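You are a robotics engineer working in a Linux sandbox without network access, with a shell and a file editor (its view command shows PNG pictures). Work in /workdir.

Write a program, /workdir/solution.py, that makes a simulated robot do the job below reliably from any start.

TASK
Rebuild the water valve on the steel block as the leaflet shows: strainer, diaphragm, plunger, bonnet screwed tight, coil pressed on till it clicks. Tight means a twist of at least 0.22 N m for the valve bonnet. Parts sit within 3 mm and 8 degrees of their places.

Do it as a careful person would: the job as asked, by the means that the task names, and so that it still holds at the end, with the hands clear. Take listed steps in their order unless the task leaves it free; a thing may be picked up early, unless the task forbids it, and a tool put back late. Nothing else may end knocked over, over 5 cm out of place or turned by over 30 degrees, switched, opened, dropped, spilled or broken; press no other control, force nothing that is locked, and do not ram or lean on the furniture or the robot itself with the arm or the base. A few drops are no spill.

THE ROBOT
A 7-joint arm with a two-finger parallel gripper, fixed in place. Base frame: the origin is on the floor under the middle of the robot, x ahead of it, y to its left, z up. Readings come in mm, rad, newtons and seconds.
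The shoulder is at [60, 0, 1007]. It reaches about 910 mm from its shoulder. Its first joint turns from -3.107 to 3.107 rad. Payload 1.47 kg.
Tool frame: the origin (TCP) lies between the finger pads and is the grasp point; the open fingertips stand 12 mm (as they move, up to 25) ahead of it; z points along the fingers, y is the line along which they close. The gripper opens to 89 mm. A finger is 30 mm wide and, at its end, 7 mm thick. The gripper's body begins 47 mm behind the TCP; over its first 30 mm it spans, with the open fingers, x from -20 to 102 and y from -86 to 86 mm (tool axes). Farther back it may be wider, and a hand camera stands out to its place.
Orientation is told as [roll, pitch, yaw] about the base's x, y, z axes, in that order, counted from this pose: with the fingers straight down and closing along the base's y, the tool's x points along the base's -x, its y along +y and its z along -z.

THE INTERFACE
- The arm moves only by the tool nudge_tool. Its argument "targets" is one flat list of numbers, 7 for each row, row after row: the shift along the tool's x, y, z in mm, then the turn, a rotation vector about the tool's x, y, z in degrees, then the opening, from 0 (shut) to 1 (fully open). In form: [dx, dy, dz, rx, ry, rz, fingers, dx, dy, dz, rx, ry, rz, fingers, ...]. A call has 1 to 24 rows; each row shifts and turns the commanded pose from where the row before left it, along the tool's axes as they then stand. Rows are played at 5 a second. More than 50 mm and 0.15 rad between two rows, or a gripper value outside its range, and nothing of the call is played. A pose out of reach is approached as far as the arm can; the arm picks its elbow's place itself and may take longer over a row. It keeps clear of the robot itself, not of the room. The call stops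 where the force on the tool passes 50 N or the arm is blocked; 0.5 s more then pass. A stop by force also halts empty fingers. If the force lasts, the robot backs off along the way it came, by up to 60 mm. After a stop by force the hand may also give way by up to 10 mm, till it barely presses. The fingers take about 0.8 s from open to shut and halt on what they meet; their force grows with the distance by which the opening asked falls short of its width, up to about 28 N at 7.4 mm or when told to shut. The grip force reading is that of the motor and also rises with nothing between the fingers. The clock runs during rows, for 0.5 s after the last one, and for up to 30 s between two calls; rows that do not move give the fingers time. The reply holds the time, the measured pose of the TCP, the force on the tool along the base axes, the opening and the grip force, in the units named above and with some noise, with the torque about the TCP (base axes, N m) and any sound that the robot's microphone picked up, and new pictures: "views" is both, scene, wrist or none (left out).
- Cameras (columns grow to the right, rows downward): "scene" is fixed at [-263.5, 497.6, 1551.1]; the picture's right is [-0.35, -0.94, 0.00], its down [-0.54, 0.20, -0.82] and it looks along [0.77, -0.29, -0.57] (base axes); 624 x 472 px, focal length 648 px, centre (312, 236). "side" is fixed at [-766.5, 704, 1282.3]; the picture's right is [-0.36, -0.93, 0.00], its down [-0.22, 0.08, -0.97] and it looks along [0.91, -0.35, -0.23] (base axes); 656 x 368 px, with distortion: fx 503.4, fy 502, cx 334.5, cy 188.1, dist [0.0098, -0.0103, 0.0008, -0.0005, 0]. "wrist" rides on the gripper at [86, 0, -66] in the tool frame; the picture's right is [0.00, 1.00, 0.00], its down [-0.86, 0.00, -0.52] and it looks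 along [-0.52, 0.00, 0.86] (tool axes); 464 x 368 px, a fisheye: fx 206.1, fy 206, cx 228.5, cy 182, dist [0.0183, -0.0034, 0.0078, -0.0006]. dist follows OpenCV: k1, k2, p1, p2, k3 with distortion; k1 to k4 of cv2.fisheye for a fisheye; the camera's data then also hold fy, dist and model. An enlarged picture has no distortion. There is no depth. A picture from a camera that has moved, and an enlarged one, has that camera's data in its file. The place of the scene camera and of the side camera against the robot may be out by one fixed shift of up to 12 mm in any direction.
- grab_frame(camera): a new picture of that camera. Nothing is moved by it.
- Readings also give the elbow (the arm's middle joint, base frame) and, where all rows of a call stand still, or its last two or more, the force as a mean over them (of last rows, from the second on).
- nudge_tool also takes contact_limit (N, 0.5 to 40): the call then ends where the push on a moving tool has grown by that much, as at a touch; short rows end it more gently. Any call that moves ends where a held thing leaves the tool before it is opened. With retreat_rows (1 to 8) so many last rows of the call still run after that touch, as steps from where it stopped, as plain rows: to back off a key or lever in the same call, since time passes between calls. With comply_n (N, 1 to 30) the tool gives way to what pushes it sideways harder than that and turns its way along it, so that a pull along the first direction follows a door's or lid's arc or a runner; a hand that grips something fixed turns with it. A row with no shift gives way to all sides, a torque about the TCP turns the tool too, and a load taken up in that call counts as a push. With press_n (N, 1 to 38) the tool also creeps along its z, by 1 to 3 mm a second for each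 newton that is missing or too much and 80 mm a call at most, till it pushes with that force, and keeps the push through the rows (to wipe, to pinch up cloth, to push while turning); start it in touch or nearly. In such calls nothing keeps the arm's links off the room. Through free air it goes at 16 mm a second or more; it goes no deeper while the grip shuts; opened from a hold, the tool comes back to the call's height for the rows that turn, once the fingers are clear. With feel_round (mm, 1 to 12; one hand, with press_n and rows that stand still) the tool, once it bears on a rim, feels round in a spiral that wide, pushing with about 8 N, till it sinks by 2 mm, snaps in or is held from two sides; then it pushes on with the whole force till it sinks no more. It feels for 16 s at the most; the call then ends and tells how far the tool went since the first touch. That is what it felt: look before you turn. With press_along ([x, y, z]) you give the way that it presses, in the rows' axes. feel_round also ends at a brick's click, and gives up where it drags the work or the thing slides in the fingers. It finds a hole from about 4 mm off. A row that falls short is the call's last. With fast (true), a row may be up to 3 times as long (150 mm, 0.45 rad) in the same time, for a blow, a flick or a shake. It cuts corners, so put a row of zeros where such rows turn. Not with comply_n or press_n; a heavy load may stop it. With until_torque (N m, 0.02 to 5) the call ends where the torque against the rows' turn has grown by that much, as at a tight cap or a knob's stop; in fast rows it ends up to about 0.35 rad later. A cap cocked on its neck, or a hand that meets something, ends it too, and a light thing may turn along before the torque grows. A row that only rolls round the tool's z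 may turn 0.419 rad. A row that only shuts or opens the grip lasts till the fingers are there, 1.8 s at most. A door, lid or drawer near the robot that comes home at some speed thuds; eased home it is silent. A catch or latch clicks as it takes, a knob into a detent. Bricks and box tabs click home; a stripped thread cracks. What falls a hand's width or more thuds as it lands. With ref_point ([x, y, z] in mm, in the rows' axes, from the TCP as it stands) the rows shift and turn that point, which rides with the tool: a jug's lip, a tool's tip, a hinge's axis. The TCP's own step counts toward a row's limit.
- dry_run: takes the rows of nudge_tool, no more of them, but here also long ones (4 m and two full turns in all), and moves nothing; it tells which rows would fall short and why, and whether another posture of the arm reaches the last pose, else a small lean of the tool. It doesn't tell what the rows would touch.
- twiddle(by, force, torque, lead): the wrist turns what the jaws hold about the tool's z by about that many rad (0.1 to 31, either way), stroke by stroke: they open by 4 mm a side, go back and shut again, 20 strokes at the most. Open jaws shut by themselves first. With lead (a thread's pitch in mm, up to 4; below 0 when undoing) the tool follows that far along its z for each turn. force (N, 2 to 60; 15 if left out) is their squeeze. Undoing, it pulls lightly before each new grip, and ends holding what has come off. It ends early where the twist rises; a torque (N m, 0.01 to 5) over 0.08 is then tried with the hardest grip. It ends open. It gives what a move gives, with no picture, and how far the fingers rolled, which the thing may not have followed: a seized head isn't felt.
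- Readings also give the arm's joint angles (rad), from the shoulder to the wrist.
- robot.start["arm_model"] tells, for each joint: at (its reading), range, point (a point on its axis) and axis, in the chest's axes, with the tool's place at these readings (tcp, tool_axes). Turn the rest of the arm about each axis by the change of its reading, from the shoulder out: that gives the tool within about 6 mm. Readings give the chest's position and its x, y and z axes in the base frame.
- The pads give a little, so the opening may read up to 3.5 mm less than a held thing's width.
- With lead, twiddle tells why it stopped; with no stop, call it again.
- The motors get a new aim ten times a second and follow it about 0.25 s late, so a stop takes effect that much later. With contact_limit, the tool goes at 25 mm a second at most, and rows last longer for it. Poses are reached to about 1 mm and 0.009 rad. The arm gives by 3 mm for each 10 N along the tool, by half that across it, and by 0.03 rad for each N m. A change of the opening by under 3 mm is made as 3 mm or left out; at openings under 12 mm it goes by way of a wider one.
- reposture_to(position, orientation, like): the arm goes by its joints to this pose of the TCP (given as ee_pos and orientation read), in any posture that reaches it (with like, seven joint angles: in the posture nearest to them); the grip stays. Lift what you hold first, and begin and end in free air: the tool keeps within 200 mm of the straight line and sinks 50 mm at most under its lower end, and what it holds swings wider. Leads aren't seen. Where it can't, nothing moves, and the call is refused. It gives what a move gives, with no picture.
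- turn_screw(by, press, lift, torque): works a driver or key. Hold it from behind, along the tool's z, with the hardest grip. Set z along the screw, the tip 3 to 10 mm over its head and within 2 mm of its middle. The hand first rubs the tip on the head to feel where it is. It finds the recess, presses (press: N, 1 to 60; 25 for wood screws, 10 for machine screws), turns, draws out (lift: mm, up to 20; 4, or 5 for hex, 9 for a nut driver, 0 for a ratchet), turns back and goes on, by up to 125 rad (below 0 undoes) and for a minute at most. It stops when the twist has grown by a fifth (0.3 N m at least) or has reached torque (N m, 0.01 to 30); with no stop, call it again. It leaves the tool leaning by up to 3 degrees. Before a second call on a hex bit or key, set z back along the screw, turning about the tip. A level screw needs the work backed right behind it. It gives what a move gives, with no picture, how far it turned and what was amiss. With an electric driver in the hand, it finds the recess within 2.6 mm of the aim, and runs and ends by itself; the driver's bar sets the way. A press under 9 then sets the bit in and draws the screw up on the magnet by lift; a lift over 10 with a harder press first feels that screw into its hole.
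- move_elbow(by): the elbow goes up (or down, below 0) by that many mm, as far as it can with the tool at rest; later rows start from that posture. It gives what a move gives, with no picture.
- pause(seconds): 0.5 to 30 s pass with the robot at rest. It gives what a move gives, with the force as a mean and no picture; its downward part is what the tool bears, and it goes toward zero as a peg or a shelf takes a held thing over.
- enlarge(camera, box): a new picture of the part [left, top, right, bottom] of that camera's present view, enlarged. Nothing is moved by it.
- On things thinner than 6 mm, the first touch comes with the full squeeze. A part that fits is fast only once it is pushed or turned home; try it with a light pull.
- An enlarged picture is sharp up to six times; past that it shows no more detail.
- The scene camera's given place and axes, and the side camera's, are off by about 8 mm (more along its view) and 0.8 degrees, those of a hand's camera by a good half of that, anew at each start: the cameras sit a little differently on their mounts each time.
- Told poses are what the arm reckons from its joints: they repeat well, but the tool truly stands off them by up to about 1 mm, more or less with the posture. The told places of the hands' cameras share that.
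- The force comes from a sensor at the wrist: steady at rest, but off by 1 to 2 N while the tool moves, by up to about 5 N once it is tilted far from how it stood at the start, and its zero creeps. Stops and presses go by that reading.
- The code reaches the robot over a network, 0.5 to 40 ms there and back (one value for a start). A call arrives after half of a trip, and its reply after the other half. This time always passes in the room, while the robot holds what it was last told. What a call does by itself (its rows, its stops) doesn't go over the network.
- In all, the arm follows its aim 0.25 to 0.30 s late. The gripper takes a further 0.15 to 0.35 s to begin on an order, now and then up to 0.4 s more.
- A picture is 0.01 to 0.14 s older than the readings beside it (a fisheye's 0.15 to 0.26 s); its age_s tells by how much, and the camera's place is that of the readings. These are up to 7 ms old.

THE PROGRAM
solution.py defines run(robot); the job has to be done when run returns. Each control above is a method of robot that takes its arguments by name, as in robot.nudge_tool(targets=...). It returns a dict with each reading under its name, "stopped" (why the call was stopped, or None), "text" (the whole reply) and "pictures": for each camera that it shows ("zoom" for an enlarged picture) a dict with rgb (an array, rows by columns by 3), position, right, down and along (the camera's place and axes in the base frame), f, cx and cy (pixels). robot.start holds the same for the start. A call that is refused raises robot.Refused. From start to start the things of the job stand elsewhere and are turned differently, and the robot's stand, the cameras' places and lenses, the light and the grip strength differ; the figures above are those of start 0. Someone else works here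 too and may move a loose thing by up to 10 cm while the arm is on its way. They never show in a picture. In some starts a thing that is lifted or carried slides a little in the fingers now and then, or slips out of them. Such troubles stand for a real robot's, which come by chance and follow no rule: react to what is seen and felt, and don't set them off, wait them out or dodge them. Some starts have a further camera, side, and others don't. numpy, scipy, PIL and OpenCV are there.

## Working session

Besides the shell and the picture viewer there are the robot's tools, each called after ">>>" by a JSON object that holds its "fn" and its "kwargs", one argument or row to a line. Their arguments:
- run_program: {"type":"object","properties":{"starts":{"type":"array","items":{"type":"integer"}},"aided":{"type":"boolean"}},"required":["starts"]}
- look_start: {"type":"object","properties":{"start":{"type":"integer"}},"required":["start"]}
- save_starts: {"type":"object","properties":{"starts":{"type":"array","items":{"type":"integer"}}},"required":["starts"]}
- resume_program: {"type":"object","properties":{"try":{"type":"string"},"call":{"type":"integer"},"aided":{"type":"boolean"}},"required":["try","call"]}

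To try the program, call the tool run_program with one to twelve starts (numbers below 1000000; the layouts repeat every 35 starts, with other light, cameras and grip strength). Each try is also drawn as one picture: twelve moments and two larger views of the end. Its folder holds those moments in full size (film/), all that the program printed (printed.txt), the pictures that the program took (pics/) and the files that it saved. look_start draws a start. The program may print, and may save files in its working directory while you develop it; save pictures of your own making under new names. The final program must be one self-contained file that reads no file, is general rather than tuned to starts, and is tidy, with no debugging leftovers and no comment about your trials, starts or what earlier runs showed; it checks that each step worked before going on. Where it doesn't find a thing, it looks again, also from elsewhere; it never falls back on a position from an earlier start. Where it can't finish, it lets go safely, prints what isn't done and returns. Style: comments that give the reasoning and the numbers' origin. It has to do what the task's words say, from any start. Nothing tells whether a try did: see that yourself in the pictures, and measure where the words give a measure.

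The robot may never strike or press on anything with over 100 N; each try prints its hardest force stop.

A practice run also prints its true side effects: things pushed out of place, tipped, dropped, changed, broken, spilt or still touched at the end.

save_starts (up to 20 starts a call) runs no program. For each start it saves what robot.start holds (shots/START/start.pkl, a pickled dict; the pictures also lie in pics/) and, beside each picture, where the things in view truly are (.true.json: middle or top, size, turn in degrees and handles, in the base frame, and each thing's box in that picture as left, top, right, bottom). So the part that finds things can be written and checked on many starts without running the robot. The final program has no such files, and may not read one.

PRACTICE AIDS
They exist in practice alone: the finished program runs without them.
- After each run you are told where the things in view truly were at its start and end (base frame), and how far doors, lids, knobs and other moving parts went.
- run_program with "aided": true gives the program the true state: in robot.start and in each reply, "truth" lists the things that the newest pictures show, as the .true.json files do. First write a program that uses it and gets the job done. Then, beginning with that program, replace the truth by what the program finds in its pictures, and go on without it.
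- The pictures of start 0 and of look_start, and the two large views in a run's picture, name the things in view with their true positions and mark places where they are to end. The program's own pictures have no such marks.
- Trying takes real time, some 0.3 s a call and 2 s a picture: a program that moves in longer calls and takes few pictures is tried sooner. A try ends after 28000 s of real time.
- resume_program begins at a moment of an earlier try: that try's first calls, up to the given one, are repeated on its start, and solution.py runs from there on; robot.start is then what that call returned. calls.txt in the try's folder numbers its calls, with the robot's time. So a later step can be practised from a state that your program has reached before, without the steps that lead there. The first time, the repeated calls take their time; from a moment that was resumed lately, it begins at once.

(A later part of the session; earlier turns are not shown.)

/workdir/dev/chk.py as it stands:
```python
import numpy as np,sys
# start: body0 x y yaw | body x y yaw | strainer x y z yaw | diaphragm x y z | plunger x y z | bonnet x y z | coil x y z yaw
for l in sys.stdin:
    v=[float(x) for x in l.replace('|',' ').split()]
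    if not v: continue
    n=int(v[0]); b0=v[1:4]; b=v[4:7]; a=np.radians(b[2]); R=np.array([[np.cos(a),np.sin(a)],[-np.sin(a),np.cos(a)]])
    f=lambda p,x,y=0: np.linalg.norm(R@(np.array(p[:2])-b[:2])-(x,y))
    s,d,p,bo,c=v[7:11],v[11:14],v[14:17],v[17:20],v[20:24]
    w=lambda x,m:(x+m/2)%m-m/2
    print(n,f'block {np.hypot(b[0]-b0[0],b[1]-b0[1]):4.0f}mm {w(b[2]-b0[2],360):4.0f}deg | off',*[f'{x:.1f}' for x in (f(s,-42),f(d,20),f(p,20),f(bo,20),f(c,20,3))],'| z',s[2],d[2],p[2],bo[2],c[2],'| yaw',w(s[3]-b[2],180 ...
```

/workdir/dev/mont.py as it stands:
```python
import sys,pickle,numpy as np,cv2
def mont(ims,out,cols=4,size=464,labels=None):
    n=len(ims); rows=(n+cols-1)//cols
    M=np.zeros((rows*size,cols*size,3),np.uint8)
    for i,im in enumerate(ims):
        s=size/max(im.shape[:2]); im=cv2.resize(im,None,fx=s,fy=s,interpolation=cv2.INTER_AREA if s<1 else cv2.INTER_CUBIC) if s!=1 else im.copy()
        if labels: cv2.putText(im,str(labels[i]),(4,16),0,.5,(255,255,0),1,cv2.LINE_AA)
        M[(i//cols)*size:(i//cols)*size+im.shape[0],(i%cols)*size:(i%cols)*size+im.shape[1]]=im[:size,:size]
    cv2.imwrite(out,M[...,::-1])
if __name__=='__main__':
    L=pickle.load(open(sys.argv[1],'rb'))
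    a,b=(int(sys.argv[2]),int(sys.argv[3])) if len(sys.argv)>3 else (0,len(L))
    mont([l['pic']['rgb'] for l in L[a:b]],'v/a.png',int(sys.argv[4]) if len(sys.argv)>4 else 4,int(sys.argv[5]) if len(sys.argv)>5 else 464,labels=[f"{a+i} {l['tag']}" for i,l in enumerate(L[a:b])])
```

```bash
cd /workdir/src; cat 7_*.py
```

```text
# ---------------------------------------------------------------- handling

LEANS = np.array([0, 9, -9, 16, -16, 24, -24]) * DEG  # of the hand against a part's axis, to gain reach
STEEPEST = 62 * DEG  # a hand tilted further over the table would touch it with the box on its back
HOVER = 7.0  # between a carried part and what it is to meet


def grip_width(part, in_hand):
    """How far apart the pads stand in a grip from above: further than usual on the ends of a tab."""
    return max(part.grip[0], np.ptp(carry(in_hand, part.skin[part.skin[:, 2] > part.grip[1]])[:, 1]))


def top_grip(part, spin, lean):
    """The tool's pose in the part's frame. Leaning lowers one end of the pads, so they hold higher up."""
    _, height, ahead = part.grip
    axes = turn(z=spin) @ pose_of((0, 0, 0), FINGERS_DOWN) @ turn(y=lean)
    return shift(z=height + 12 * np.tan(abs(lean))) @ axes @ shift(-ahead, 0, -fingertip(grip_width(part, inv(axes))))


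def stand_off(part, in_hand):
    """How far the hand draws back from a grip to have the part 12 mm past its fingertips, in full view."""
    return fingertip(0) + 12 - carry(in_hand, part.skin)[:, 2].min()


def last_stretch(pose):
    """Poses along the last 30 mm of the way into a grip."""
    return [pose @ shift(z=-back) for back in (0, 15, 30)]


def tip_edges(opening):
    """Points on the two pads' ends, counted from the fingertips' middle."""
    return np.array([(x, side * (opening / 2 + y), 0) for x in (-15, -5, 5, 15) for side in (-1, 1) for y in (0, 7)])


def on_pads(points):
    """How far each point lies inside the pads' edges. The points are counted from the fingertips' middle."""
    return np.minimum(PAD_HALF - np.abs(points[:, 0]), -points[:, 2])


def square_hold(points):
    """How the pads would meet these points: how far inside their edges, about which y, and how far apart.

    The first is 0 unless they touch at places that face each other within 14 degrees, well inside their friction.
    """
    points = points[on_pads(points) > -1]
    if len(points) < 8:
        return 0, 0, 0
    y = points[:, 1]
    left, right = points[y < y.min() + 0.4], points[y > y.max() - 0.4]
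    facing = norm((left.mean(0) - right.mean(0))[::2]) < 0.25 * np.ptp(y) and np.ptp(y) > 3.5
    return facing * min(on_pads(left).max(), on_pads(right).max()), midway(y), np.ptp(y)


def stands(part):
    return tilt_of(part.pose) < 35 * DEG


def grip_spins(part):
    """The ways to hold a part from above, each with its drawback: a round part any way, the coil clear of its terminal.

    A hand can lean only along its pads. Where that gains no reach, the tab is held by its ends and not its flats.
    """
    if part.repeat == np.pi:
        return zip(circle(4), (0, 20, 0.5, 20))
    if part.repeat:
        return zip(np.radians([-90, -70, -110, 90, 70, 110]), np.arange(6) / 2)
    return zip(circle(18), np.zeros(18))


class Hands(Finder):
    """Takes parts up and puts them down."""

    def approach(self, part, pose):
        """Goes to the stand-off of a grip, looking on the way. Returns the part's pose as seen from there."""
        arm, near, known = self.arm, self.standing_off(part, pose), [(other, other.pose) for other in self.loose()]
        middle, views, poses = part.middle(), [], []
        # Things may have been moved meanwhile. So the first look is from high up, the camera over the part.
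        for stop in near @ shift(-70, 0, -50), near:
            if not self.travel(stop):
                if stop is near:
                    raise Upset(f"there is no clear way to the {part.name}")
                continue
            view = self.close_up(part, part.pose)
            if self.in_sight(part, view, 0.4):
                found, share = self.measure(part, part.pose, view)
                if share < SEEN - 0.07:
                    self.lose(part)
                    raise Upset(f"the {part.name} is not where it was")
                views.append(view)
                poses.append(found)
            if stop is not near:
                self.review(arm.zoom(middle, 120), middle)
                for other, before in known:  # one that was not found again is at least kept clear of
                    other.pose = before if other.pose is None or other is part else other.pose
        if len(views) == 2:
            self.check_stance(part, views, poses)
        return poses[-1] if poses else part.pose

    def take(self, part, pose, width, opening):
        """Grips the part with the tool at this pose, corrected by a last look from just above."""
        arm = self.arm
        arm.set_opening(opening)
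        found = self.approach(part, pose)
        # The fingers follow the part's axis, and its turn about it only where they hold it by its key.
        change = wrap(heading(found[:3, 2]) - heading(part.pose[:3, 2])) if is_lying(found) else 0.0
        if part.repeat and not is_lying(found):
            change = wrap(heading(found[:3, 0]) - heading(part.pose[:3, 0]), part.repeat)
        pose = shift(*part.middle(found)[:2]) @ turn(z=change) @ shift(*-part.middle()[:2]) @ pose
        part.pose = found
        if abs(change) > 20 * DEG or self.clearance(last_stretch(pose), opening, part).min() < 0.3:
            raise Upset(f"the {part.name} or its neighbour has moved")
        above = pose @ shift(z=-0.8 * norm(pose[:3, 3] - arm.aim[:3, 3]))
        if arm.feel(arm.corrected(above), arm.corrected(pose), force=5, step=3):
            if norm(arm.tool[:3, 3] - pose[:3, 3]) > 2.5:
                raise Upset(f"the fingers met something beside the {part.name}")
            arm.move([shift(z=1) @ arm.aim])  # that was the ground, a little higher than it looked
        self.shut_on(part, width)
        in_hand = inv(arm.tool) @ found
        # The pads have squared it up and centred it.
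        axis, middle = in_hand[:3, 2], part.middle(in_hand)
        squaring = turn(*np.cross(axis, (0, -axis[1], 0)) * (abs(axis[1]) < 0.3))
        in_hand = shift(*middle) @ squaring @ shift(*-middle) @ in_hand
        points = carry(shift(z=-fingertip(width)) @ in_hand, part.skin)
        in_hand = shift(y=-midway(points[on_pads(points) > -2, 1])) @ in_hand
        if part.soft:  # it flattens along the tool's y, so its own y is taken to lie that way
            in_hand = in_hand @ turn(z=heading(in_hand[1, :2]) - np.pi / 2)
            part.squeeze = arm.width / width
        self.held, self.in_hand, self.as_gripped = part, in_hand, in_hand
        self.held_width, self.taken_from, arm.dropped = arm.width, part.middle(), False
        self.lift()

    def shut_on(self, part, width):
        """The full grip: in a lighter one, a part that touches a rim swings round unfelt."""
        self.arm.set_opening(0)
        # The pads' give hides up to 3.5 mm of the width. A coil caught by its terminal may roll on to its wall.
        least = 0.35 * width if part.soft else min(width, part.grip[0]) - 4.5
        if not max(least, EMPTY) < self.arm.width < width + 2:
            part.mirages.append(part.middle())
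            raise Upset(f"the fingers did not get the {part.name}")

    def opening_for(self, part, pose, width):
        """Up to 9 mm of room a side, less where a neighbour is nearer than that."""
        way = last_stretch(pose)
        return max((width + 2 * room for room in (9, 6, 4)),
                   key=lambda opening: min(self.clearance(way, opening, part).min(), (opening - width) / 2 + 3))

    def standing_off(self, part, pose):
        return pose @ shift(z=-stand_off(part, inv(pose) @ part.pose))

    def lift(self):
        """Straight up till the held part is clear of the ground, or of the valve if it was in it."""
        arm, part = self.arm, self.held
        base = carry(arm.tool @ self.in_hand, part.skin)[:, 2].min()
        middle = part.middle(arm.tool @ self.in_hand)
        in_valve = any(norm(middle[:2] - port[:2, 3]) < 25 for port in self.ports())
        rise = self.table + part.mouth + HOVER - base if in_valve else self.table + BOARD_RIM + 12 - base
        if rise > 0:
            arm.move(between(arm.aim, shift(z=rise) @ arm.aim, 8))

    def let_go(self, room=6.0):
        """Opens the fingers by so much a side and draws them back past the part."""
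        arm, part = self.arm, self.held
        part.pose, width = arm.tool @ self.in_hand, arm.width / part.squeeze
        self.held, part.squeeze = None, 1.0
        arm.set_opening(width + 2 * room + 1)
        arm.back_off(stand_off(part, self.in_hand))

    def let_go_by_feel(self):
        """For a hold that is not known: straight down on to whatever lies below."""
        arm, part = self.arm, self.held
        if arm.width > EMPTY:
            arm.feel(shift(z=self.table + 20 - arm.aim[2, 3]) @ arm.aim, force=4)
        self.held, self.lost_at, part.pose, part.squeeze = None, arm.tool[:3, 3], None, 1.0

    def placings(self, part, in_hand, planned=False):
        """The spins of the part at its seat for which the hand is in reach and clear, least roll first."""
        home, rise = self.body.pose @ part.seat, shift(z=part.mouth + HOVER - part.seat[2, 3])
        spins = np.arange(0, 2 * np.pi - 0.01, part.repeat or 20 * DEG)
        poses = [(spin, home @ turn(z=spin) @ inv(in_hand)) for spin in spins]
        for spin, pose in sorted(poses, key=lambda entry: norm(rotvec(inv(self.arm.aim) @ entry[1]))):
            gaps = self.clearance([pose, rise @ pose], grip_width(part, in_hand) + 13, part)
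            stops = rise @ pose, pose, pose @ shift(z=-min(stand_off(part, in_hand), 30))
            if gaps[0] > 0.5 and gaps[1] > 5 and all(self.reachable(stop, planned) for stop in stops):
                yield spin

    def usable(self, part, grips, planned=False):
        """Those of the grips, each a (tool pose, width), that are clear and in reach."""
        for pose, width in grips:
            if self.clearance(last_stretch(pose), width + 8, part).min() > 0.8 and self.reachable(pose, planned):
                yield pose, width

    def grab(self, part, grips):
        """Takes the part by the first of the grips that the hand can get to. Returns whether there was one."""
        for pose, width in self.usable(part, grips):
            opening = self.opening_for(part, pose, width)
            if self.route(self.standing_off(part, pose), opening):
                self.take(part, pose, width, opening)
                return True
        return False

    def top_grips(self, part):
        """The grips of an upright part: the roomiest, least leaning and nearest first."""
        upright = shift(*part.pose[:3, 3]) @ turn(z=heading(part.pose[:3, 0]))
        upright, options = part.pose if tilt_of(part.pose) > 4 * DEG else upright, []
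        for lean, (spin, drawback) in product(LEANS, grip_spins(part)):
            grip = top_grip(part, spin, lean)
            pose, width = upright @ grip, grip_width(part, inv(grip))
            gap = self.clearance(last_stretch(pose), width + 10, part).min()
            detour = 0 if part.repeat else 0.3 * norm(rotvec(inv(self.arm.aim) @ pose))
            if gap > 1:
                options.append((min(gap, 8) - abs(lean) / DEG / 3 - drawback - detour, pose, width))
        return [(pose, width) for _, pose, width in sorted(options, key=lambda entry: -entry[0])]

    def fits(self, part, grip):
        """Whether the part can be brought into its seat with the tool at this pose in the part's frame."""
        return any(True for _ in self.placings(part, inv(grip), planned=True))

    def fitting_grips(self, part):
        for pose, width in self.top_grips(part):
            if self.reachable(pose) and self.fits(part, inv(part.pose) @ pose):
                yield pose, width

    def side_grips(self, part):
        """The grips from which a toppled part can be set upright, or an upside-down one on its side.

        The fingers close across the axis, and lean over the part's top end: what they lean now,
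        they need not tilt later. The camera is on that side, so that tilting takes it up, not down.
        """
        tip, ground = tilt_of(part.pose), self.ground(part.middle())
        bearings, goal = ([heading(part.pose[:3, 2])], 0) if is_lying(part.pose) else (circle(8), part.tips[0] * DEG)
        skin, options = carry(part.pose, part.skin), []
        for (narrowest, low, high), bearing, lean in product(part.waists, bearings, np.arange(0, 45, 5) * DEG):
            left = max(0, tip - lean - STEEPEST)  # the lean with which it would be set down
            if left > goal + part.rights:
                continue
            waist = carry(part.pose, np.linspace(low, high, 20)[:, None] * UP)
            axes = turn(z=bearing) @ turn(y=lean) @ turn(z=np.pi) @ pose_of((0, 0, 0), FINGERS_DOWN)
            # A terminal that sticks out to the side is gripped too.
            across = (skin - waist[0])[(low <= part.skin[:, 2]) & (part.skin[:, 2] <= high)] @ axes[:3, 1]
            width = np.ptp(across)
            fingers = np.vstack([box.surface(3.0) for box in finger_boxes(width + 3)[::5]])
            upright = turn(z=bearing) @ turn(y=left - tip) @ turn(z=-bearing)
            base = carry(upright, skin)[:, 2].min()
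            # It is better to let go of a part that is near its rest, sits low and is held by its round wall.
            drawback = abs(left - goal) / DEG / 3 + (carry(upright, part.middle())[2] - base + width - narrowest) / 2
            for along in range(-24, 25, 2):
                pose = shift(*waist.mean(0)) @ axes @ shift(along, midway(across), 10 - fingertip(width))
                pose = pose @ shift(z=min(0, carry(pose, fingers)[:, 2].min() - ground - 1.5) / np.cos(lean))
                x, _, z = carry(inv(pose), waist).T
                held = np.mean((np.abs(x) < PAD_HALF - 1) & (z < fingertip(width) - 1.5)) * (high - low)
                spare = carry(upright @ pose, fingers)[:, 2].min() - base
                if held > 2.5 and spare > 1.5 and part.distance(carry(pose, fingers)).min() > 1:
                    options.append((min(held, 16) + min(spare, 4) - drawback, pose, width))
        return [(pose, width) for _, pose, width in sorted(options, key=lambda entry: -entry[0])]

    def any_grips(self, part):
        """Grips that are only good for moving a part: all in which the pads meet it squarely, the best first."""
        skin = carry(part.pose, np.vstack([solid.surface(1.5) for solid in part.solids]))
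        spins = heading(part.pose[:3, 2]) + circle(4) if is_lying(part.pose) else heading(part.pose[:3, 0]) + circle(8)
        tilts = [(0, lean) for lean in (0, 12, -12, 24, -24, 40, -40)] + [(10, 0), (-10, 0)]
        reach, options = part.size // 4 * 4, []
        for spin, tilt in product(spins, tilts):
            frame = tool_pose(part.middle(), spin) @ turn(*np.radians(tilt))
            points = carry(inv(frame), skin)
            for along, depth in product(np.arange(-reach - 8, reach + 9, 4), np.arange(-reach, reach, 2)):
                bite, centre, width = square_hold(points - (along, 0, depth))
                if bite > 2:
                    tips = frame @ shift(along, centre, depth)
                    gap = self.distance(carry(tips, tip_edges(width + 8)), part).min()
                    # Room counts as much as a firm hold; then come an upright hand, a central hold and a narrow one.
                    worth = min(bite, 6) + min(gap, 4) - np.abs(tilt) @ (0.4, 0.1) - abs(along) / 8 - width / 15
                    if gap > 0.8:
                        options.append((worth, tips @ shift(z=-fingertip(width)), width))
        for _, pose, width in sorted(options, key=lambda entry: -entry[0]):
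            if part.distance(carry(pose, hand_skin(width + 4))).min() > 1:
                yield pose, width

    def fetch(self, part):
        """Ends with the part in the fingers, ready for its seat. It is stood up and given room as needed."""
        if not any(self.fits(part, top_grip(part, spin, lean)) for lean in LEANS for spin, _ in grip_spins(part)):
            raise Upset(f"the seat of the {part.name} is out of reach")
        for _ in range(5):
            if stands(part):
                if self.grab(part, self.fitting_grips(part)):
                    return
                self.make_room(part)
            elif self.grab(part, self.side_grips(part)):
                self.see_in_hand()
                self.put_down(self.upright_holds(), self.free_spots(self.taken_from))
            else:
                self.make_room(part)
            self.survey(part)
        raise Upset(f"the {part.name} does not come to stand where it can be taken")

    def make_room(self, part):
        """Moves a cramped part to an open place as it is, or else a neighbour that hems it in."""
        gaps = {other: norm(other.middle() - part.middle()) for other in self.loose() if other.pose is not None}
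        for other in sorted(gaps, key=gaps.get):
            if gaps[other] < 90 and self.grab(other, self.any_grips(other)):
                self.see_in_hand()
                return self.put_down([pose_of((0, 0, 0), self.arm.aim[:3, :3])], self.free_spots())
        self.lose(part)
        raise Upset(f"there is no room to take the {part.name}")

    def free_spots(self, first=None):
        """The most open places on the board, after the one given unless that is at the valve."""
        spots = [first] if first is not None and self.body.distance(first) > 15 else []
        floor = grid(70, 10)
        floor = carry(self.board.pose, floor[np.abs(floor[:, 1]) < 40] + (BOARD_FLOOR + 10) * UP)
        room = [thing.distance(floor) for thing in self.things(self.held, self.board)]
        room = np.min(room + [self.board.solids[-1].distance(carry(inv(self.board.pose), floor))], axis=0)
        for spot in floor[np.argsort(-np.minimum(room, 45) + 0.1 * norm(floor - floor.mean(0), axis=1))]:
            if len(spots) < 8 and all(norm((spot - other)[:2]) > 25 for other in spots):
                spots.append(spot)
        return spots

    def upright_holds(self):
        """Attitudes of the hand that hold the part as upright as it can tilt, and then less so."""
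        # The tilt that would right it. The other way, the camera allows 30 degrees only.
        slant = max(wrap(np.arctan2(self.in_hand[0, 2], -self.in_hand[2, 2]) - 1) + 1, -30 * DEG)
        limits = STEEPEST, STEEPEST - 5 * DEG, STEEPEST - 12 * DEG, 0
        return [pose_of((0, 0, 0), FINGERS_DOWN) @ turn(y=np.clip(slant, -most, most)) for most in limits]

    def settled(self, part, pose):
        """How the part comes to rest if it is let go at this pose on the ground."""
        if tilt_of(pose) > 2 * part.rights:
            return pose
        middle, rocking = part.middle(pose), turn(*unit(np.cross(pose[:3, 2], UP)) * tilt_of(pose))
        return shift(*middle[:2], self.ground(middle)) @ part.resting(rocking @ pose)

    def handy(self, pose):
        """Whether the held part, let go with the tool at this pose, could be taken on towards its seat."""
        part = self.held
        part.pose = self.settled(part, pose @ self.in_hand)
        grips = self.fitting_grips(part) if stands(part) else self.side_grips(part)
        return any(self.usable(part, grips, planned=True))

    def set_downs(self, attitude, spots):
        """The tool poses that set the held part on the ground with room to let go: roomy and near ones first."""
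        arm, part, options = self.arm, self.held, []
        opening = arm.width / part.squeeze + 13
        for (rank, spot), yaw in product(enumerate(spots), circle(12)):
            resting = shift(*spot[:2], self.ground(spot)) @ part.resting(turn(z=yaw) @ attitude @ self.in_hand)
            way = [resting @ inv(self.in_hand) @ shift(z=-back) for back in (0, 30, 60)]
            swept = np.vstack([carry(resting, part.skin)] + [carry(pose, hand_skin(opening)) for pose in way])
            if self.distance(swept + 10 * UP).min() > 6 and self.clearance(way[:1], opening)[0] > 0.8:
                if all(self.reachable(pose) for pose in way[::2]):
                    room = min([25] + [other.distance(swept).min() for other in self.screens(part)])
                    options.append((norm(rotvec(inv(arm.aim) @ way[0])) + 0.3 * rank - room / 6, way[0]))
        return [pose for _, pose in sorted(options, key=lambda entry: entry[0])]

    def put_down(self, attitudes, spots):
        """Sets the held part down and lets go, with the first attitude that has room, turned any way."""
        arm, part = self.arm, self.held
        for attitude in attitudes:
            poses = self.set_downs(attitude, spots)
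            for pose in chain(filter(self.handy, poses[:40]), poses):
                if self.travel(shift(z=20) @ pose):
                    arm.feel(*[arm.corrected(shift(z=z) @ pose) for z in (6, -4)], force=3, step=1.5)
                    self.let_go()
                    self.lost_at, part.pose = part.middle(), self.settled(part, part.pose)
                    return
        raise Upset(f"there is no room to put the {part.name} down")
```

>>> {"fn": "run_program", "kwargs": {
  "starts": [385,388,389,390,391,392,393,394,395,396,397,398]
}}

```text
start 385: the program ran to its end; ended at 588 s after 459 calls; force stops 0; side effects: none; picture: runs/075_start385/film.png
truly, at the start (base frame, mm): water valve body middle [711.0, 86.0, 778.0], turned 113.0 degrees; inlet strainer middle [557.0, 164.0, 771.0], turned 180.0 degrees; valve diaphragm middle [495.0, 164.0, 768.0], turned 180.0 degrees; valve plunger middle [495.0, 83.0, 772.0], turned 87.0 degrees; valve bonnet middle [540.0, 102.0, 786.0], turned 180.0 degrees; solenoid coil middle [441.0, 113.0, 772.0], turned -58.0 degrees; valve parts board middle [495.0, 130.0, 757.0], turned 180.0 degrees; water valve leaflet middle [664.0, -127.0, 883.0], turned 180.0 degrees
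truly, at the end (base frame, mm): water valve body middle [710.0, 87.0, 778.0], turned 109.0 degrees; inlet strainer middle [724.0, 47.0, 805.0], turned 109.0 degrees; valve diaphragm middle [703.0, 106.0, 804.0], turned 172.0 degrees; valve plunger middle [703.0, 107.0, 821.0], turned 75.0 degrees; valve bonnet middle [704.0, 106.0, 821.0], turned 117.0 degrees; solenoid coil middle [701.0, 105.0, 831.0], turned 109.0 degrees; water valve leaflet middle [664.0, -127.0, 883.0], turned 180.0 degrees; valve parts board middle [495.0, 130.0, 757.0], turned 180.0 degrees; carrot top middle [497.0, -318.0, 762.0], turned -150.0 degrees; lemon peel middle [535.0, -340.0, 763.0], turned 90.0 degrees; scrap saucer middle [510.0, -340.0, 760.0], turned 0.0 degrees; celery stub middle [498.0, -360.0, 762.0], turned -30.0 degrees
truly, parts that move: spray bottle trigger turns from 0 (shut) to 20 (open) degrees: -0 at the start, -0 to -0 on the way, -0 at the end; pizza box left lid wing turns from 90 (shut) to 0 (open) degrees: 0 at the start, 0 to 0 on the way, 0 at the end; pizza box lid turns from 90 (shut) to 0 (open) degrees: 0 at the start, 0 to 0 on the way, 0 at the end; pizza box lid flap turns from 90 (shut) to 0 (open) degrees: 0 at the start, 0 to 0 on the way, 0 at the end
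fit the coil: the coil does not sit right
The valve is rebuilt.

start 388: the program ran to its end; ended at 643 s after 471 calls; force stops 0; side effects: none; picture: runs/075_start388/film.png
truly, at the start (base frame, mm): water valve body middle [721.0, 209.0, 778.0], turned 137.0 degrees; inlet strainer middle [539.0, 317.0, 759.0], turned 1.0 degrees; valve diaphragm middle [491.0, 273.0, 768.0], turned -25.0 degrees; valve plunger middle [418.0, 237.0, 772.0], turned 79.0 degrees; valve bonnet middle [511.0, 193.0, 781.0], turned -13.0 degrees; solenoid coil middle [430.0, 189.0, 772.0], turned -27.0 degrees; valve parts board middle [488.0, 226.0, 757.0], turned 171.0 degrees
truly, at the end (base frame, mm): water valve body middle [720.0, 209.0, 778.0], turned 134.0 degrees; inlet strainer middle [750.0, 179.0, 805.0], turned 134.0 degrees; valve diaphragm middle [706.0, 224.0, 804.0], turned -34.0 degrees; valve bonnet middle [706.0, 224.0, 821.0], turned -59.0 degrees; solenoid coil middle [704.0, 222.0, 830.0], turned 134.0 degrees; water valve leaflet middle [693.0, -10.0, 883.0], turned 179.0 degrees; valve parts board middle [488.0, 226.0, 757.0], turned 171.0 degrees; carrot top middle [497.0, -218.0, 762.0], turned -150.0 degrees; lemon peel middle [535.0, -240.0, 763.0], turned 90.0 degrees; dirty plate middle [772.0, 113.0, 516.0], turned 40.0 degrees; scrap saucer middle [510.0, -240.0, 760.0], turned 0.0 degrees
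truly, parts that move: pizza box left lid wing turns from 90 (shut) to 0 (open) degrees: 0 at the start, 0 to 0 on the way, 0 at the end; pizza box lid flap turns from 90 (shut) to 0 (open) degrees: 0 at the start, 0 to 0 on the way, 0 at the end; pizza box lid turns from 90 (shut) to 0 (open) degrees: 0 at the start, 0 to 0 on the way, 0 at the end
The valve is rebuilt.

start 389: the program ran to its end; ended at 861 s after 647 calls; force stops 0; side effects: none; picture: runs/075_start389/film.png
truly, at the start (base frame, mm): water valve body middle [678.0, 272.0, 778.0], turned -163.0 degrees; inlet strainer middle [509.0, 339.0, 771.0], turned 176.0 degrees; valve diaphragm middle [447.0, 344.0, 768.0], turned 176.0 degrees; valve plunger middle [361.0, 272.0, 772.0], turned -85.0 degrees; valve bonnet middle [487.0, 279.0, 786.0], turned 176.0 degrees; solenoid coil middle [402.0, 285.0, 772.0], turned 176.0 degrees; carrot top middle [447.0, -168.0, 762.0], turned -150.0 degrees; scrap saucer middle [460.0, -190.0, 760.0], turned 0.0 degrees; celery stub middle [448.0, -210.0, 762.0], turned -30.0 degrees; lemon peel middle [485.0, -190.0, 763.0], turned 90.0 degrees; water valve leaflet middle [717.0, 40.0, 883.0], turned 170.0 degrees
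truly, at the end (base frame, mm): water valve body middle [674.0, 272.0, 778.0], turned -169.0 degrees; inlet strainer middle [716.0, 280.0, 805.0], turned 11.0 degrees; valve diaphragm middle [655.0, 268.0, 803.0], turned 165.0 degrees; valve plunger middle [655.0, 269.0, 820.0], turned -88.0 degrees; valve bonnet middle [655.0, 268.0, 821.0], turned 8.0 degrees; solenoid coil middle [655.0, 265.0, 830.0], turned -169.0 degrees; water valve leaflet middle [717.0, 40.0, 883.0], turned 170.0 degrees; valve parts board middle [444.0, 310.0, 757.0], turned 176.0 degrees; dish sponge middle [730.0, -172.0, 766.0]; carrot top middle [447.0, -168.0, 762.0], turned -150.0 degrees
truly, parts that move: pizza box left lid wing turns from 90 (shut) to 0 (open) degrees: 0 at the start, 0 to 0 on the way, 0 at the end; pizza box lid flap turns from 90 (shut) to 0 (open) degrees: 0 at the start, 0 to 0 on the way, 0 at the end
fit the strainer: the move was stopped (stopped in row 8: the held thing left the tool; the commanded pose is now the measured one)
fit the strainer: the strainer is not where it was
fit the strainer: the strainer does not go in
fit the plunger: the move was stopped (stopped in row 11: the held thing left the tool; the commanded pose is now the measured one)
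The valve is rebuilt.

start 390: the program ran to its end; ended at 602 s after 442 calls; force stops 0; side effects: none; picture: runs/075_start390/film.png
truly, at the start (base frame, mm): water valve body middle [702.0, 293.0, 778.0], turned 120.0 degrees; inlet strainer middle [392.0, 199.0, 763.0], turned 149.0 degrees; valve diaphragm middle [495.0, 314.0, 768.0], turned -180.0 degrees; valve plunger middle [404.0, 269.0, 772.0], turned 156.0 degrees; valve bonnet middle [510.0, 245.0, 781.0], turned 98.0 degrees; solenoid coil middle [455.0, 251.0, 772.0], turned -180.0 degrees; valve parts board middle [495.0, 280.0, 757.0], turned -180.0 degrees; water valve leaflet middle [746.0, 44.0, 883.0], turned 178.0 degrees; carrot top middle [497.0, -168.0, 762.0], turned -150.0 degrees; scrap saucer middle [510.0, -190.0, 760.0], turned 0.0 degrees; lemon peel middle [535.0, -190.0, 763.0], turned 90.0 degrees; celery stub middle [498.0, -210.0, 762.0], turned -30.0 degrees
truly, at the end (base frame, mm): water valve body middle [700.0, 294.0, 778.0], turned 118.0 degrees; inlet strainer middle [720.0, 257.0, 805.0], turned 118.0 degrees; valve diaphragm middle [691.0, 312.0, 804.0], turned 178.0 degrees; valve plunger middle [691.0, 312.0, 821.0], turned 135.0 degrees; valve bonnet middle [691.0, 312.0, 821.0], turned 52.0 degrees; solenoid coil middle [688.0, 310.0, 830.0], turned 118.0 degrees; valve parts board middle [495.0, 280.0, 757.0], turned 180.0 degrees; water valve leaflet middle [746.0, 44.0, 883.0], turned 178.0 degrees
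truly, parts that move: pizza box lid flap turns from 90 (shut) to 0 (open) degrees: 0 at the start, 0 to 0 on the way, 0 at the end; pizza box left lid wing turns from 90 (shut) to 0 (open) degrees: 0 at the start, 0 to 0 on the way, 0 at the end; pizza box lid turns from 90 (shut) to 0 (open) degrees: 0 at the start, 0 to 0 on the way, 0 at the end
The valve is rebuilt.

start 391: the program ran to its end; ended at 632 s after 458 calls; force stops 0; side effects: none; picture: runs/075_start391/film.png
truly, at the start (base frame, mm): water valve body middle [712.0, 124.0, 778.0], turned 167.0 degrees; inlet strainer middle [556.0, 160.0, 771.0], turned 179.0 degrees; valve diaphragm middle [502.0, 177.0, 768.0], turned -105.0 degrees; valve plunger middle [434.0, 163.0, 772.0], turned 179.0 degrees; valve bonnet middle [532.0, 112.0, 781.0], turned 57.0 degrees; solenoid coil middle [436.0, 96.0, 772.0], turned -55.0 degrees; carrot top middle [497.0, -318.0, 762.0], turned -150.0 degrees; celery stub middle [498.0, -360.0, 762.0], turned -30.0 degrees; scrap saucer middle [510.0, -340.0, 760.0], turned 0.0 degrees; lemon peel middle [535.0, -340.0, 763.0], turned 90.0 degrees; water valve leaflet middle [710.0, -85.0, 883.0], turned -174.0 degrees; dirty mug middle [680.0, -525.0, 813.0], turned 40.0 degrees; dish sponge middle [762.0, -339.0, 766.0]
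truly, at the end (base frame, mm): water valve body middle [708.0, 125.0, 778.0], turned 157.0 degrees; inlet strainer middle [746.0, 108.0, 805.0], turned 157.0 degrees; valve diaphragm middle [689.0, 133.0, 803.0], turned -108.0 degrees; valve plunger middle [690.0, 133.0, 821.0], turned 174.0 degrees; valve bonnet middle [689.0, 133.0, 821.0], turned -50.0 degrees; solenoid coil middle [688.0, 130.0, 830.0], turned 157.0 degrees; water valve leaflet middle [710.0, -85.0, 883.0], turned -174.0 degrees; valve parts board middle [493.0, 128.0, 757.0], turned 179.0 degrees; carrot top middle [497.0, -318.0, 762.0], turned -150.0 degrees; lemon peel middle [535.0, -340.0, 763.0], turned 90.0 degrees; scrap saucer middle [510.0, -340.0, 760.0], turned 0.0 degrees; dish sponge middle [762.0, -339.0, 766.0]; celery stub middle [498.0, -360.0, 762.0], turned -30.0 degrees
truly, parts that move: pizza box left lid wing turns from 90 (shut) to 0 (open) degrees: 0 at the start, 0 to 0 on the way, 0 at the end; pizza box lid flap turns from 90 (shut) to 0 (open) degrees: 0 at the start, 0 to 0 on the way, 0 at the end; pizza box lid turns from 90 (shut) to 0 (open) degrees: 0 at the start, 0 to 0 on the way, 0 at the end
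fit the diaphragm: the diaphragm is not as it was in the fingers
The valve is rebuilt.

start 392: the program ran to its end; ended at 564 s after 478 calls; force stops 0; side effects: none; picture: runs/075_start392/film.png
truly, at the start (base frame, mm): water valve body middle [673.0, 251.0, 778.0], turned -48.0 degrees; inlet strainer middle [504.0, 243.0, 771.0], turned 179.0 degrees; valve diaphragm middle [425.0, 179.0, 768.0], turned -32.0 degrees; valve plunger middle [475.0, 240.0, 772.0], turned -38.0 degrees; valve bonnet middle [486.0, 181.0, 786.0], turned 179.0 degrees; solenoid coil middle [368.0, 207.0, 772.0], turned 106.0 degrees; water valve leaflet middle [638.0, -6.0, 883.0], turned 171.0 degrees; valve parts board middle [441.0, 209.0, 757.0], turned 179.0 degrees; carrot top middle [447.0, -218.0, 762.0], turned -150.0 degrees; scrap saucer middle [460.0, -240.0, 760.0], turned 0.0 degrees; lemon peel middle [485.0, -240.0, 763.0], turned 90.0 degrees; celery stub middle [448.0, -260.0, 762.0], turned -30.0 degrees
truly, at the end (base frame, mm): water valve body middle [671.0, 250.0, 778.0], turned -50.0 degrees; inlet strainer middle [644.0, 282.0, 805.0], turned 130.0 degrees; valve diaphragm middle [684.0, 235.0, 804.0], turned -42.0 degrees; valve plunger middle [684.0, 234.0, 820.0], turned -51.0 degrees; valve bonnet middle [684.0, 235.0, 821.0], turned 52.0 degrees; solenoid coil middle [686.0, 237.0, 830.0], turned -51.0 degrees; water valve leaflet middle [638.0, -6.0, 883.0], turned 171.0 degrees; valve parts board middle [441.0, 209.0, 757.0], turned 179.0 degrees; carrot top middle [447.0, -218.0, 762.0], turned -150.0 degrees; lemon peel middle [485.0, -240.0, 763.0], turned 90.0 degrees; scrap saucer middle [460.0, -240.0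, 760.0], turned 0.0 degrees
truly, parts that move: pizza box lid flap turns from 90 (shut) to 0 (open) degrees: 0 at the start, 0 to 0 on the way, 0 at the end
The valve is rebuilt.

start 393: the program ran to its end; ended at 530 s after 404 calls; force stops 0; side effects: none; picture: runs/075_start393/film.png
truly, at the start (base frame, mm): water valve body middle [672.0, 249.0, 778.0], turned 61.0 degrees; inlet strainer middle [498.0, 306.0, 771.0], turned -166.0 degrees; valve diaphragm middle [438.0, 291.0, 768.0], turned -166.0 degrees; valve plunger middle [379.0, 221.0, 772.0], turned 143.0 degrees; valve bonnet middle [496.0, 242.0, 786.0], turned -166.0 degrees; solenoid coil middle [419.0, 237.0, 772.0], turned 0.0 degrees; valve parts board middle [446.0, 258.0, 757.0], turned -166.0 degrees; water valve leaflet middle [648.0, -2.0, 883.0], turned -175.0 degrees
truly, at the end (base frame, mm): water valve body middle [671.0, 249.0, 778.0], turned 60.0 degrees; inlet strainer middle [651.0, 213.0, 805.0], turned -120.0 degrees; valve diaphragm middle [681.0, 266.0, 804.0], turned -160.0 degrees; valve plunger middle [682.0, 266.0, 820.0], turned 141.0 degrees; valve bonnet middle [681.0, 266.0, 821.0], turned 70.0 degrees; solenoid coil middle [679.0, 268.0, 830.0], turned 61.0 degrees; water valve leaflet middle [648.0, -2.0, 883.0], turned -175.0 degrees; valve parts board middle [446.0, 258.0, 757.0], turned -166.0 degrees; dish sponge middle [689.0, -214.0, 766.0]; dirty plate middle [716.0, 114.0, 516.0], turned 40.0 degrees
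truly, parts that move: pizza box lid flap turns from 90 (shut) to 0 (open) degrees: 0 at the start, 0 to 0 on the way, 0 at the end; pizza box left lid wing turns from 90 (shut) to 0 (open) degrees: 0 at the start, 0 to 0 on the way, 0 at the end
The valve is rebuilt.

start 394: the program ran to its end; ended at 545 s after 437 calls; force stops 0; side effects: none; picture: runs/075_start394/film.png
truly, at the start (base frame, mm): water valve body middle [331.0, 452.0, 778.0], turned -144.0 degrees; inlet strainer middle [445.0, 306.0, 771.0], turned 14.0 degrees; valve diaphragm middle [502.0, 283.0, 768.0], turned -39.0 degrees; valve plunger middle [548.0, 245.0, 772.0], turned -39.0 degrees; valve bonnet middle [507.0, 359.0, 786.0], turned -39.0 degrees; solenoid coil middle [573.0, 306.0, 772.0], turned -39.0 degrees; valve parts board middle [524.0, 309.0, 757.0], turned -39.0 degrees; water valve leaflet middle [498.0, 625.0, 883.0], turned -48.0 degrees
truly, at the end (base frame, mm): water valve body middle [330.0, 449.0, 778.0], turned -149.0 degrees; inlet strainer middle [366.0, 471.0, 805.0], turned 31.0 degrees; valve diaphragm middle [313.0, 439.0, 804.0], turned -48.0 degrees; valve plunger middle [313.0, 440.0, 821.0], turned -50.0 degrees; valve bonnet middle [313.0, 439.0, 821.0], turned -140.0 degrees; solenoid coil middle [314.0, 437.0, 830.0], turned -149.0 degrees; water valve leaflet middle [498.0, 625.0, 883.0], turned -48.0 degrees; valve parts board middle [524.0, 309.0, 757.0], turned -39.0 degrees
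truly, parts that move: pizza box left lid wing turns from 90 (shut) to 0 (open) degrees: 0 at the start, 0 to 0 on the way, 0 at the end; pizza box lid flap turns from 90 (shut) to 0 (open) degrees: 0 at the start, 0 to 0 on the way, 0 at the end; pizza box lid turns from 90 (shut) to 0 (open) degrees: 0 at the start, 0 to 0 on the way, 0 at the end
The valve is rebuilt.

start 395: the program ran to its end; ended at 609 s after 497 calls; force stops 0; side effects: none; picture: runs/075_start395/film.png
truly, at the start (base frame, mm): water valve body middle [705.0, 280.0, 778.0], turned -86.0 degrees; inlet strainer middle [386.0, 266.0, 763.0], turned -123.0 degrees; valve diaphragm middle [495.0, 265.0, 768.0], turned -18.0 degrees; valve plunger middle [456.0, 261.0, 772.0], turned -61.0 degrees; valve bonnet middle [547.0, 209.0, 786.0], turned 175.0 degrees; solenoid coil middle [449.0, 197.0, 772.0], turned 57.0 degrees; valve parts board middle [504.0, 240.0, 757.0], turned 175.0 degrees; water valve leaflet middle [668.0, -33.0, 883.0], turned 176.0 degrees
truly, at the end (base frame, mm): water valve body middle [702.0, 282.0, 778.0], turned -95.0 degrees; inlet strainer middle [706.0, 324.0, 805.0], turned -95.0 degrees; valve diaphragm middle [701.0, 262.0, 804.0], turned -30.0 degrees; valve plunger middle [701.0, 261.0, 821.0], turned -78.0 degrees; valve bonnet middle [701.0, 262.0, 821.0], turned 79.0 degrees; solenoid coil middle [703.0, 262.0, 830.0], turned -95.0 degrees; valve parts board middle [504.0, 240.0, 757.0], turned 175.0 degrees; water valve leaflet middle [668.0, -33.0, 883.0], turned 176.0 degrees
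fit the coil: the coil is not where it was
The valve is rebuilt.

start 396: the program ran to its end; ended at 579 s after 460 calls; force stops 0; side effects: none; picture: runs/075_start396/film.png
truly, at the start (base frame, mm): water valve body middle [674.0, 230.0, 778.0], turned 85.0 degrees; inlet strainer middle [557.0, 214.0, 771.0], turned 180.0 degrees; valve diaphragm middle [484.0, 184.0, 768.0], turned -135.0 degrees; valve plunger middle [490.0, 234.0, 772.0], turned 26.0 degrees; valve bonnet middle [540.0, 152.0, 786.0], turned 180.0 degrees; solenoid coil middle [416.0, 140.0, 772.0], turned -15.0 degrees; carrot top middle [497.0, -268.0, 762.0], turned -150.0 degrees; valve parts board middle [495.0, 180.0, 757.0], turned 180.0 degrees; scrap saucer middle [510.0, -290.0, 760.0], turned 0.0 degrees; lemon peel middle [535.0, -290.0, 763.0], turned 90.0 degrees; water valve leaflet middle [750.0, -76.0, 883.0], turned -178.0 degrees; celery stub middle [498.0, -310.0, 762.0], turned -30.0 degrees
truly, at the end (base frame, mm): water valve body middle [671.0, 230.0, 778.0], turned 83.0 degrees; inlet strainer middle [665.0, 188.0, 805.0], turned -96.0 degrees; valve diaphragm middle [673.0, 250.0, 803.0], turned -141.0 degrees; valve plunger middle [673.0, 250.0, 820.0], turned 22.0 degrees; valve bonnet middle [673.0, 249.0, 821.0], turned -1.0 degrees; solenoid coil middle [670.0, 250.0, 830.0], turned 83.0 degrees; valve parts board middle [495.0, 180.0, 757.0], turned 180.0 degrees; water valve leaflet middle [750.0, -76.0, 883.0], turned -178.0 degrees
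The valve is rebuilt.

start 397: the program ran to its end; ended at 564 s after 459 calls; force stops 0; side effects: none; picture: runs/075_start397/film.png
truly, at the start (base frame, mm): water valve body middle [657.0, 321.0, 778.0], turned -105.0 degrees; inlet strainer middle [507.0, 314.0, 771.0], turned 180.0 degrees; valve diaphragm middle [403.0, 328.0, 768.0], turned -115.0 degrees; valve plunger middle [355.0, 220.0, 772.0], turned -52.0 degrees; valve bonnet middle [490.0, 252.0, 786.0], turned -180.0 degrees; solenoid coil middle [405.0, 251.0, 772.0], turned -180.0 degrees; valve parts board middle [445.0, 280.0, 757.0], turned 180.0 degrees
truly, at the end (base frame, mm): water valve body middle [649.0, 325.0, 778.0], turned -114.0 degrees; inlet strainer middle [666.0, 364.0, 805.0], turned -113.0 degrees; valve diaphragm middle [641.0, 306.0, 804.0], turned -127.0 degrees; valve plunger middle [642.0, 306.0, 820.0], turned -67.0 degrees; valve bonnet middle [641.0, 306.0, 821.0], turned 50.0 degrees; solenoid coil middle [644.0, 305.0, 830.0], turned -113.0 degrees; valve parts board middle [445.0, 280.0, 757.0], turned -180.0 degrees; water valve leaflet middle [728.0, 45.0, 883.0], turned 168.0 degrees
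truly, parts that move: pizza box left lid wing turns from 90 (shut) to 0 (open) degrees: 0 at the start, 0 to 0 on the way, 0 at the end; pizza box lid flap turns from 90 (shut) to 0 (open) degrees: 0 at the start, 0 to 0 on the way, 0 at the end
The valve is rebuilt.

start 398: the program ran to its end; ended at 667 s after 504 calls; force stops 0; side effects: none; picture: runs/075_start398/film.png
truly, at the start (base frame, mm): water valve body middle [654.0, 301.0, 778.0], turned 117.0 degrees; inlet strainer middle [443.0, 379.0, 759.0], turned -163.0 degrees; valve diaphragm middle [441.0, 303.0, 768.0], turned 178.0 degrees; valve plunger middle [352.0, 251.0, 772.0], turned 52.0 degrees; valve bonnet middle [483.0, 239.0, 786.0], turned 178.0 degrees; solenoid coil middle [398.0, 241.0, 772.0], turned 178.0 degrees; valve parts board middle [439.0, 269.0, 757.0], turned 178.0 degrees
truly, at the end (base frame, mm): water valve body middle [653.0, 301.0, 778.0], turned 114.0 degrees; inlet strainer middle [670.0, 263.0, 805.0], turned 113.0 degrees; valve diaphragm middle [645.0, 320.0, 804.0], turned 157.0 degrees; valve plunger middle [645.0, 320.0, 821.0], turned 43.0 degrees; valve bonnet middle [645.0, 320.0, 821.0], turned 82.0 degrees; solenoid coil middle [642.0, 318.0, 830.0], turned 114.0 degrees; water valve leaflet middle [651.0, 72.0, 883.0], turned -178.0 degrees; valve parts board middle [439.0, 269.0, 757.0], turned 178.0 degrees; dish sponge middle [683.0, -165.0, 766.0]; carrot top middle [447.0, -168.0, 762.0], turned -150.0 degrees; lemon peel middle [485.0, -190.0, 763.0], turned 90.0 degrees
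truly, parts that move: pizza box left lid wing turns from 90 (shut) to 0 (open) degrees: 0 at the start, 0 to 0 on the way, 0 at the end; pizza box lid turns from 90 (shut) to 0 (open) degrees: 0 at the start, 0 to 0 on the way, 0 at the end
fit the diaphragm: the move was stopped (stopped in row 4: the held thing left the tool; the commanded pose is now the measured one)
fit the coil: the move was stopped (stopped in row 4: the held thing left the tool; the commanded pose is now the measured one)
The valve is rebuilt.
```

```bash
cd /workdir/dev; python3 chk.py <<'E'
385 711 86 113 | 710 87 109 | 724 47 805 109 | 703 106 804 | 703 107 821 | 704 106 821 | 701 105 831 109
389 678 272 -163 | 674 272 -169 | 716 280 805 11 | 655 268 803 | 655 269 820 | 655 268 821 | 655 265 830 -169
390 702 293 120 | 700 294 118 | 720 257 805 118 | 691 312 804 | 691 312 821 | 691 312 821 | 688 310 830 118
391 712 124 167 | 708 125 157 | 746 108 805 157 | 689 133 803 | 690 133 821 | 689 133 821 | 688 130 830 157
392 673 251 -48 | 671 250 -50 | 644 282 805 130 | 684 235 804 | 684 234 820 | 684 235 821 | 686 237 830 -51
393 672 249 61 | 671 249 60 | 651 213 805 -120 | 681 266 804 | 682 266 820 | 681 266 821 | 679 268 830 61
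394 331 452 -144 | 330 449 -149 | 366 471 805 31 | 313 439 804 | 313 440 821 | 313 439 821 | 314 437 830 -149
395 705 280 -86 | 702 282 -95 | 706 324 805 -95 | 701 262 804 | 701 261 821 | 701 262 821 | 703 262 830 -95
396 674 230 85 | 671 230 83 | 665 188 805 -96 | 673 250 803 | 673 250 820 | 673 249 821 | 670 250 830 83
397 657 321 -105 | 649 325 -114 | 666 364 805 -113 | 641 306 804 | 642 306 820 | 641 306 821 | 644 305 830 -113
398 654 301 117 | 653 301 114 | 670 263 805 113 | 645 320 804 | 645 320 821 | 645 320 821 | 642 318 830 114
E
echo "388 (plunger column is a placeholder: not listed)"; python3 chk.py <<'E'
388 721 209 137 | 720 209 134 | 750 179 805 134 | 706 224 804 | 0 0 0 | 706 224 821 | 704 222 830 134
E
ls ../runs/075_start388/pics | wc -l; ls ../runs/075_start388/film; cat pm.py
```

```text
385 block    1mm   -4deg | off 0.4 0.5 1.2 0.5 0.4 | z 805.0 804.0 821.0 821.0 831.0 | yaw 0.0 0.0
389 block    4mm   -6deg | off 0.8 0.7 1.0 0.7 0.2 | z 805.0 803.0 820.0 821.0 830.0 | yaw 0.0 0.0
390 block    2mm   -2deg | off 0.3 0.5 0.5 0.5 0.3 | z 805.0 804.0 821.0 821.0 830.0 | yaw 0.0 0.0
391 block    4mm  -10deg | off 0.9 0.6 0.5 0.6 0.4 | z 805.0 803.0 821.0 821.0 830.0 | yaw 0.0 0.0
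392 block    2mm   -2deg | off 0.2 0.4 0.7 0.4 0.4 | z 805.0 804.0 820.0 821.0 830.0 | yaw 0.0 -1.0
393 block    1mm   -1deg | off 1.1 0.3 1.1 0.3 0.6 | z 805.0 804.0 820.0 821.0 830.0 | yaw 0.0 1.0
394 block    3mm   -5deg | off 0.4 0.3 1.3 0.3 1.0 | z 805.0 804.0 821.0 821.0 830.0 | yaw 0.0 0.0
395 block    4mm   -9deg | off 0.4 0.7 1.3 0.7 0.3 | z 805.0 804.0 821.0 821.0 830.0 | yaw 0.0 0.0
396 block    3mm   -2deg | off 0.9 0.5 0.5 1.0 0.5 | z 805.0 803.0 820.0 821.0 830.0 | yaw 1.0 0.0
397 block    9mm   -9deg | off 0.6 0.7 1.3 0.7 0.6 | z 805.0 804.0 820.0 821.0 830.0 | yaw 1.0 1.0
398 block    1mm   -3deg | off 0.4 0.7 0.7 0.7 0.1 | z 805.0 804.0 821.0 821.0 830.0 | yaw -1.0 0.0
388 (plunger column is a placeholder: not listed)
388 block    1mm   -3deg | off 0.9 0.6 740.6 0.6 0.7 | z 805.0 804.0 0.0 821.0 830.0 | yaw 0.0 0.0
296
00_0s.png
01_31s.png
02_61s.png
03_89s.png
04_119s.png
05_156s.png
06_216s.png
07_272s.png
08_338s.png
09_426s.png
10_525s.png
11_643s.png
import cv2,sys,glob,os
from mont import mont
fs=sorted(glob.glob(f'/workdir/runs/{sys.argv[1]}/pics/*_zoom.png'))[int(sys.argv[2]):int(sys.argv[3])]
c=int(sys.argv[4]) if len(sys.argv)>4 else 6
mont([cv2.imread(f)[...,::-1] for f in fs],sys.argv[5] if len(sys.argv)>5 else '/workdir/v/a.png',c,1500//c,labels=[f'{int(sys.argv[2])+i}:'+os.path.basename(f)[:3] for i,f in enumerate(fs)])
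```

View /workdir/runs/075_start388/film.png

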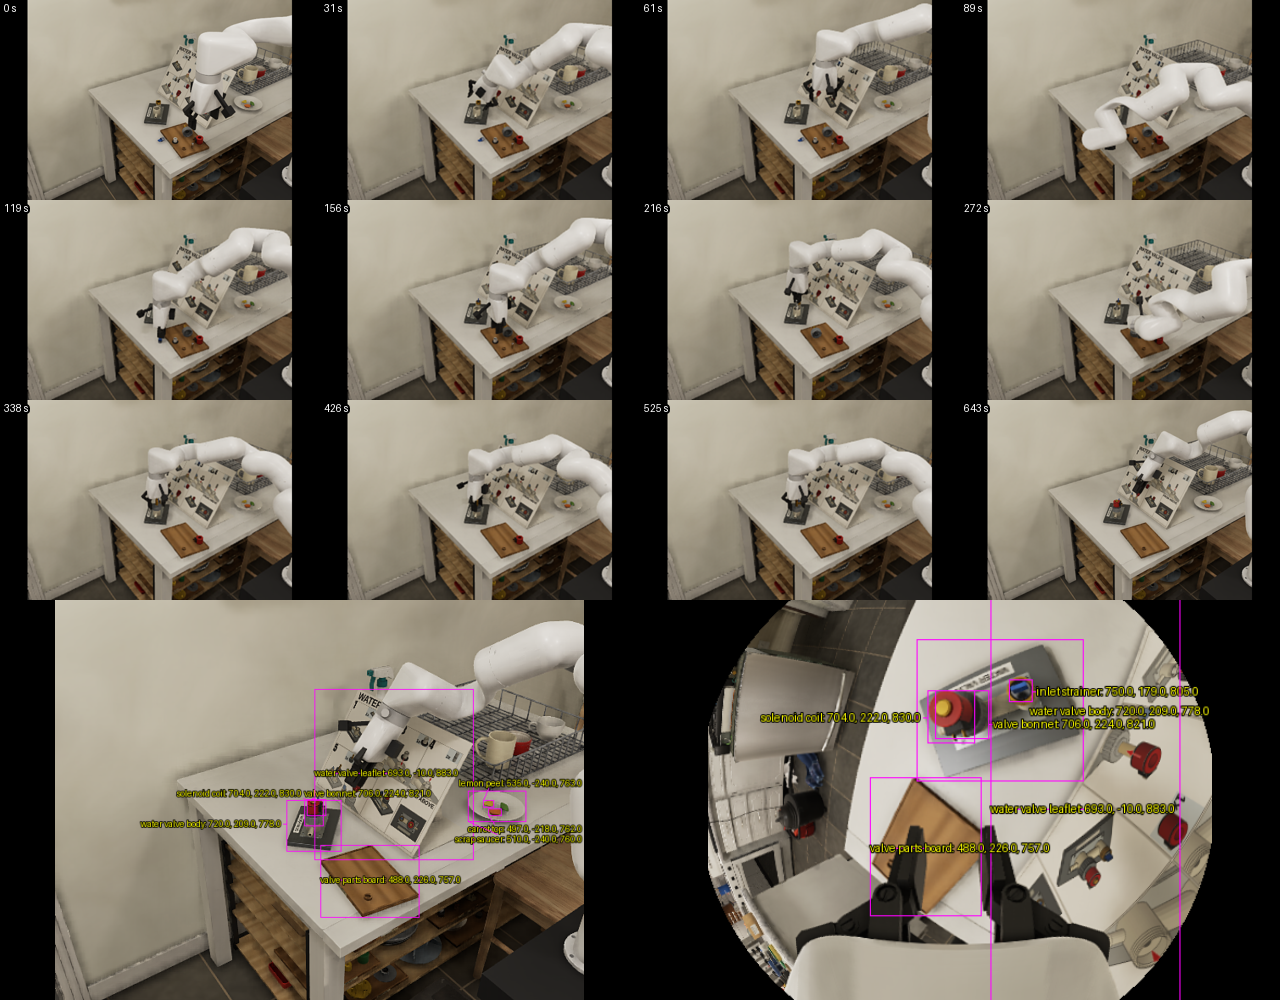

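```bash
cd /workdir/dev; ls ../runs/075_start388/pics/*_zoom.png | wc -l; python3 pm.py 075_start388 62 104 7
```

```text
141
```

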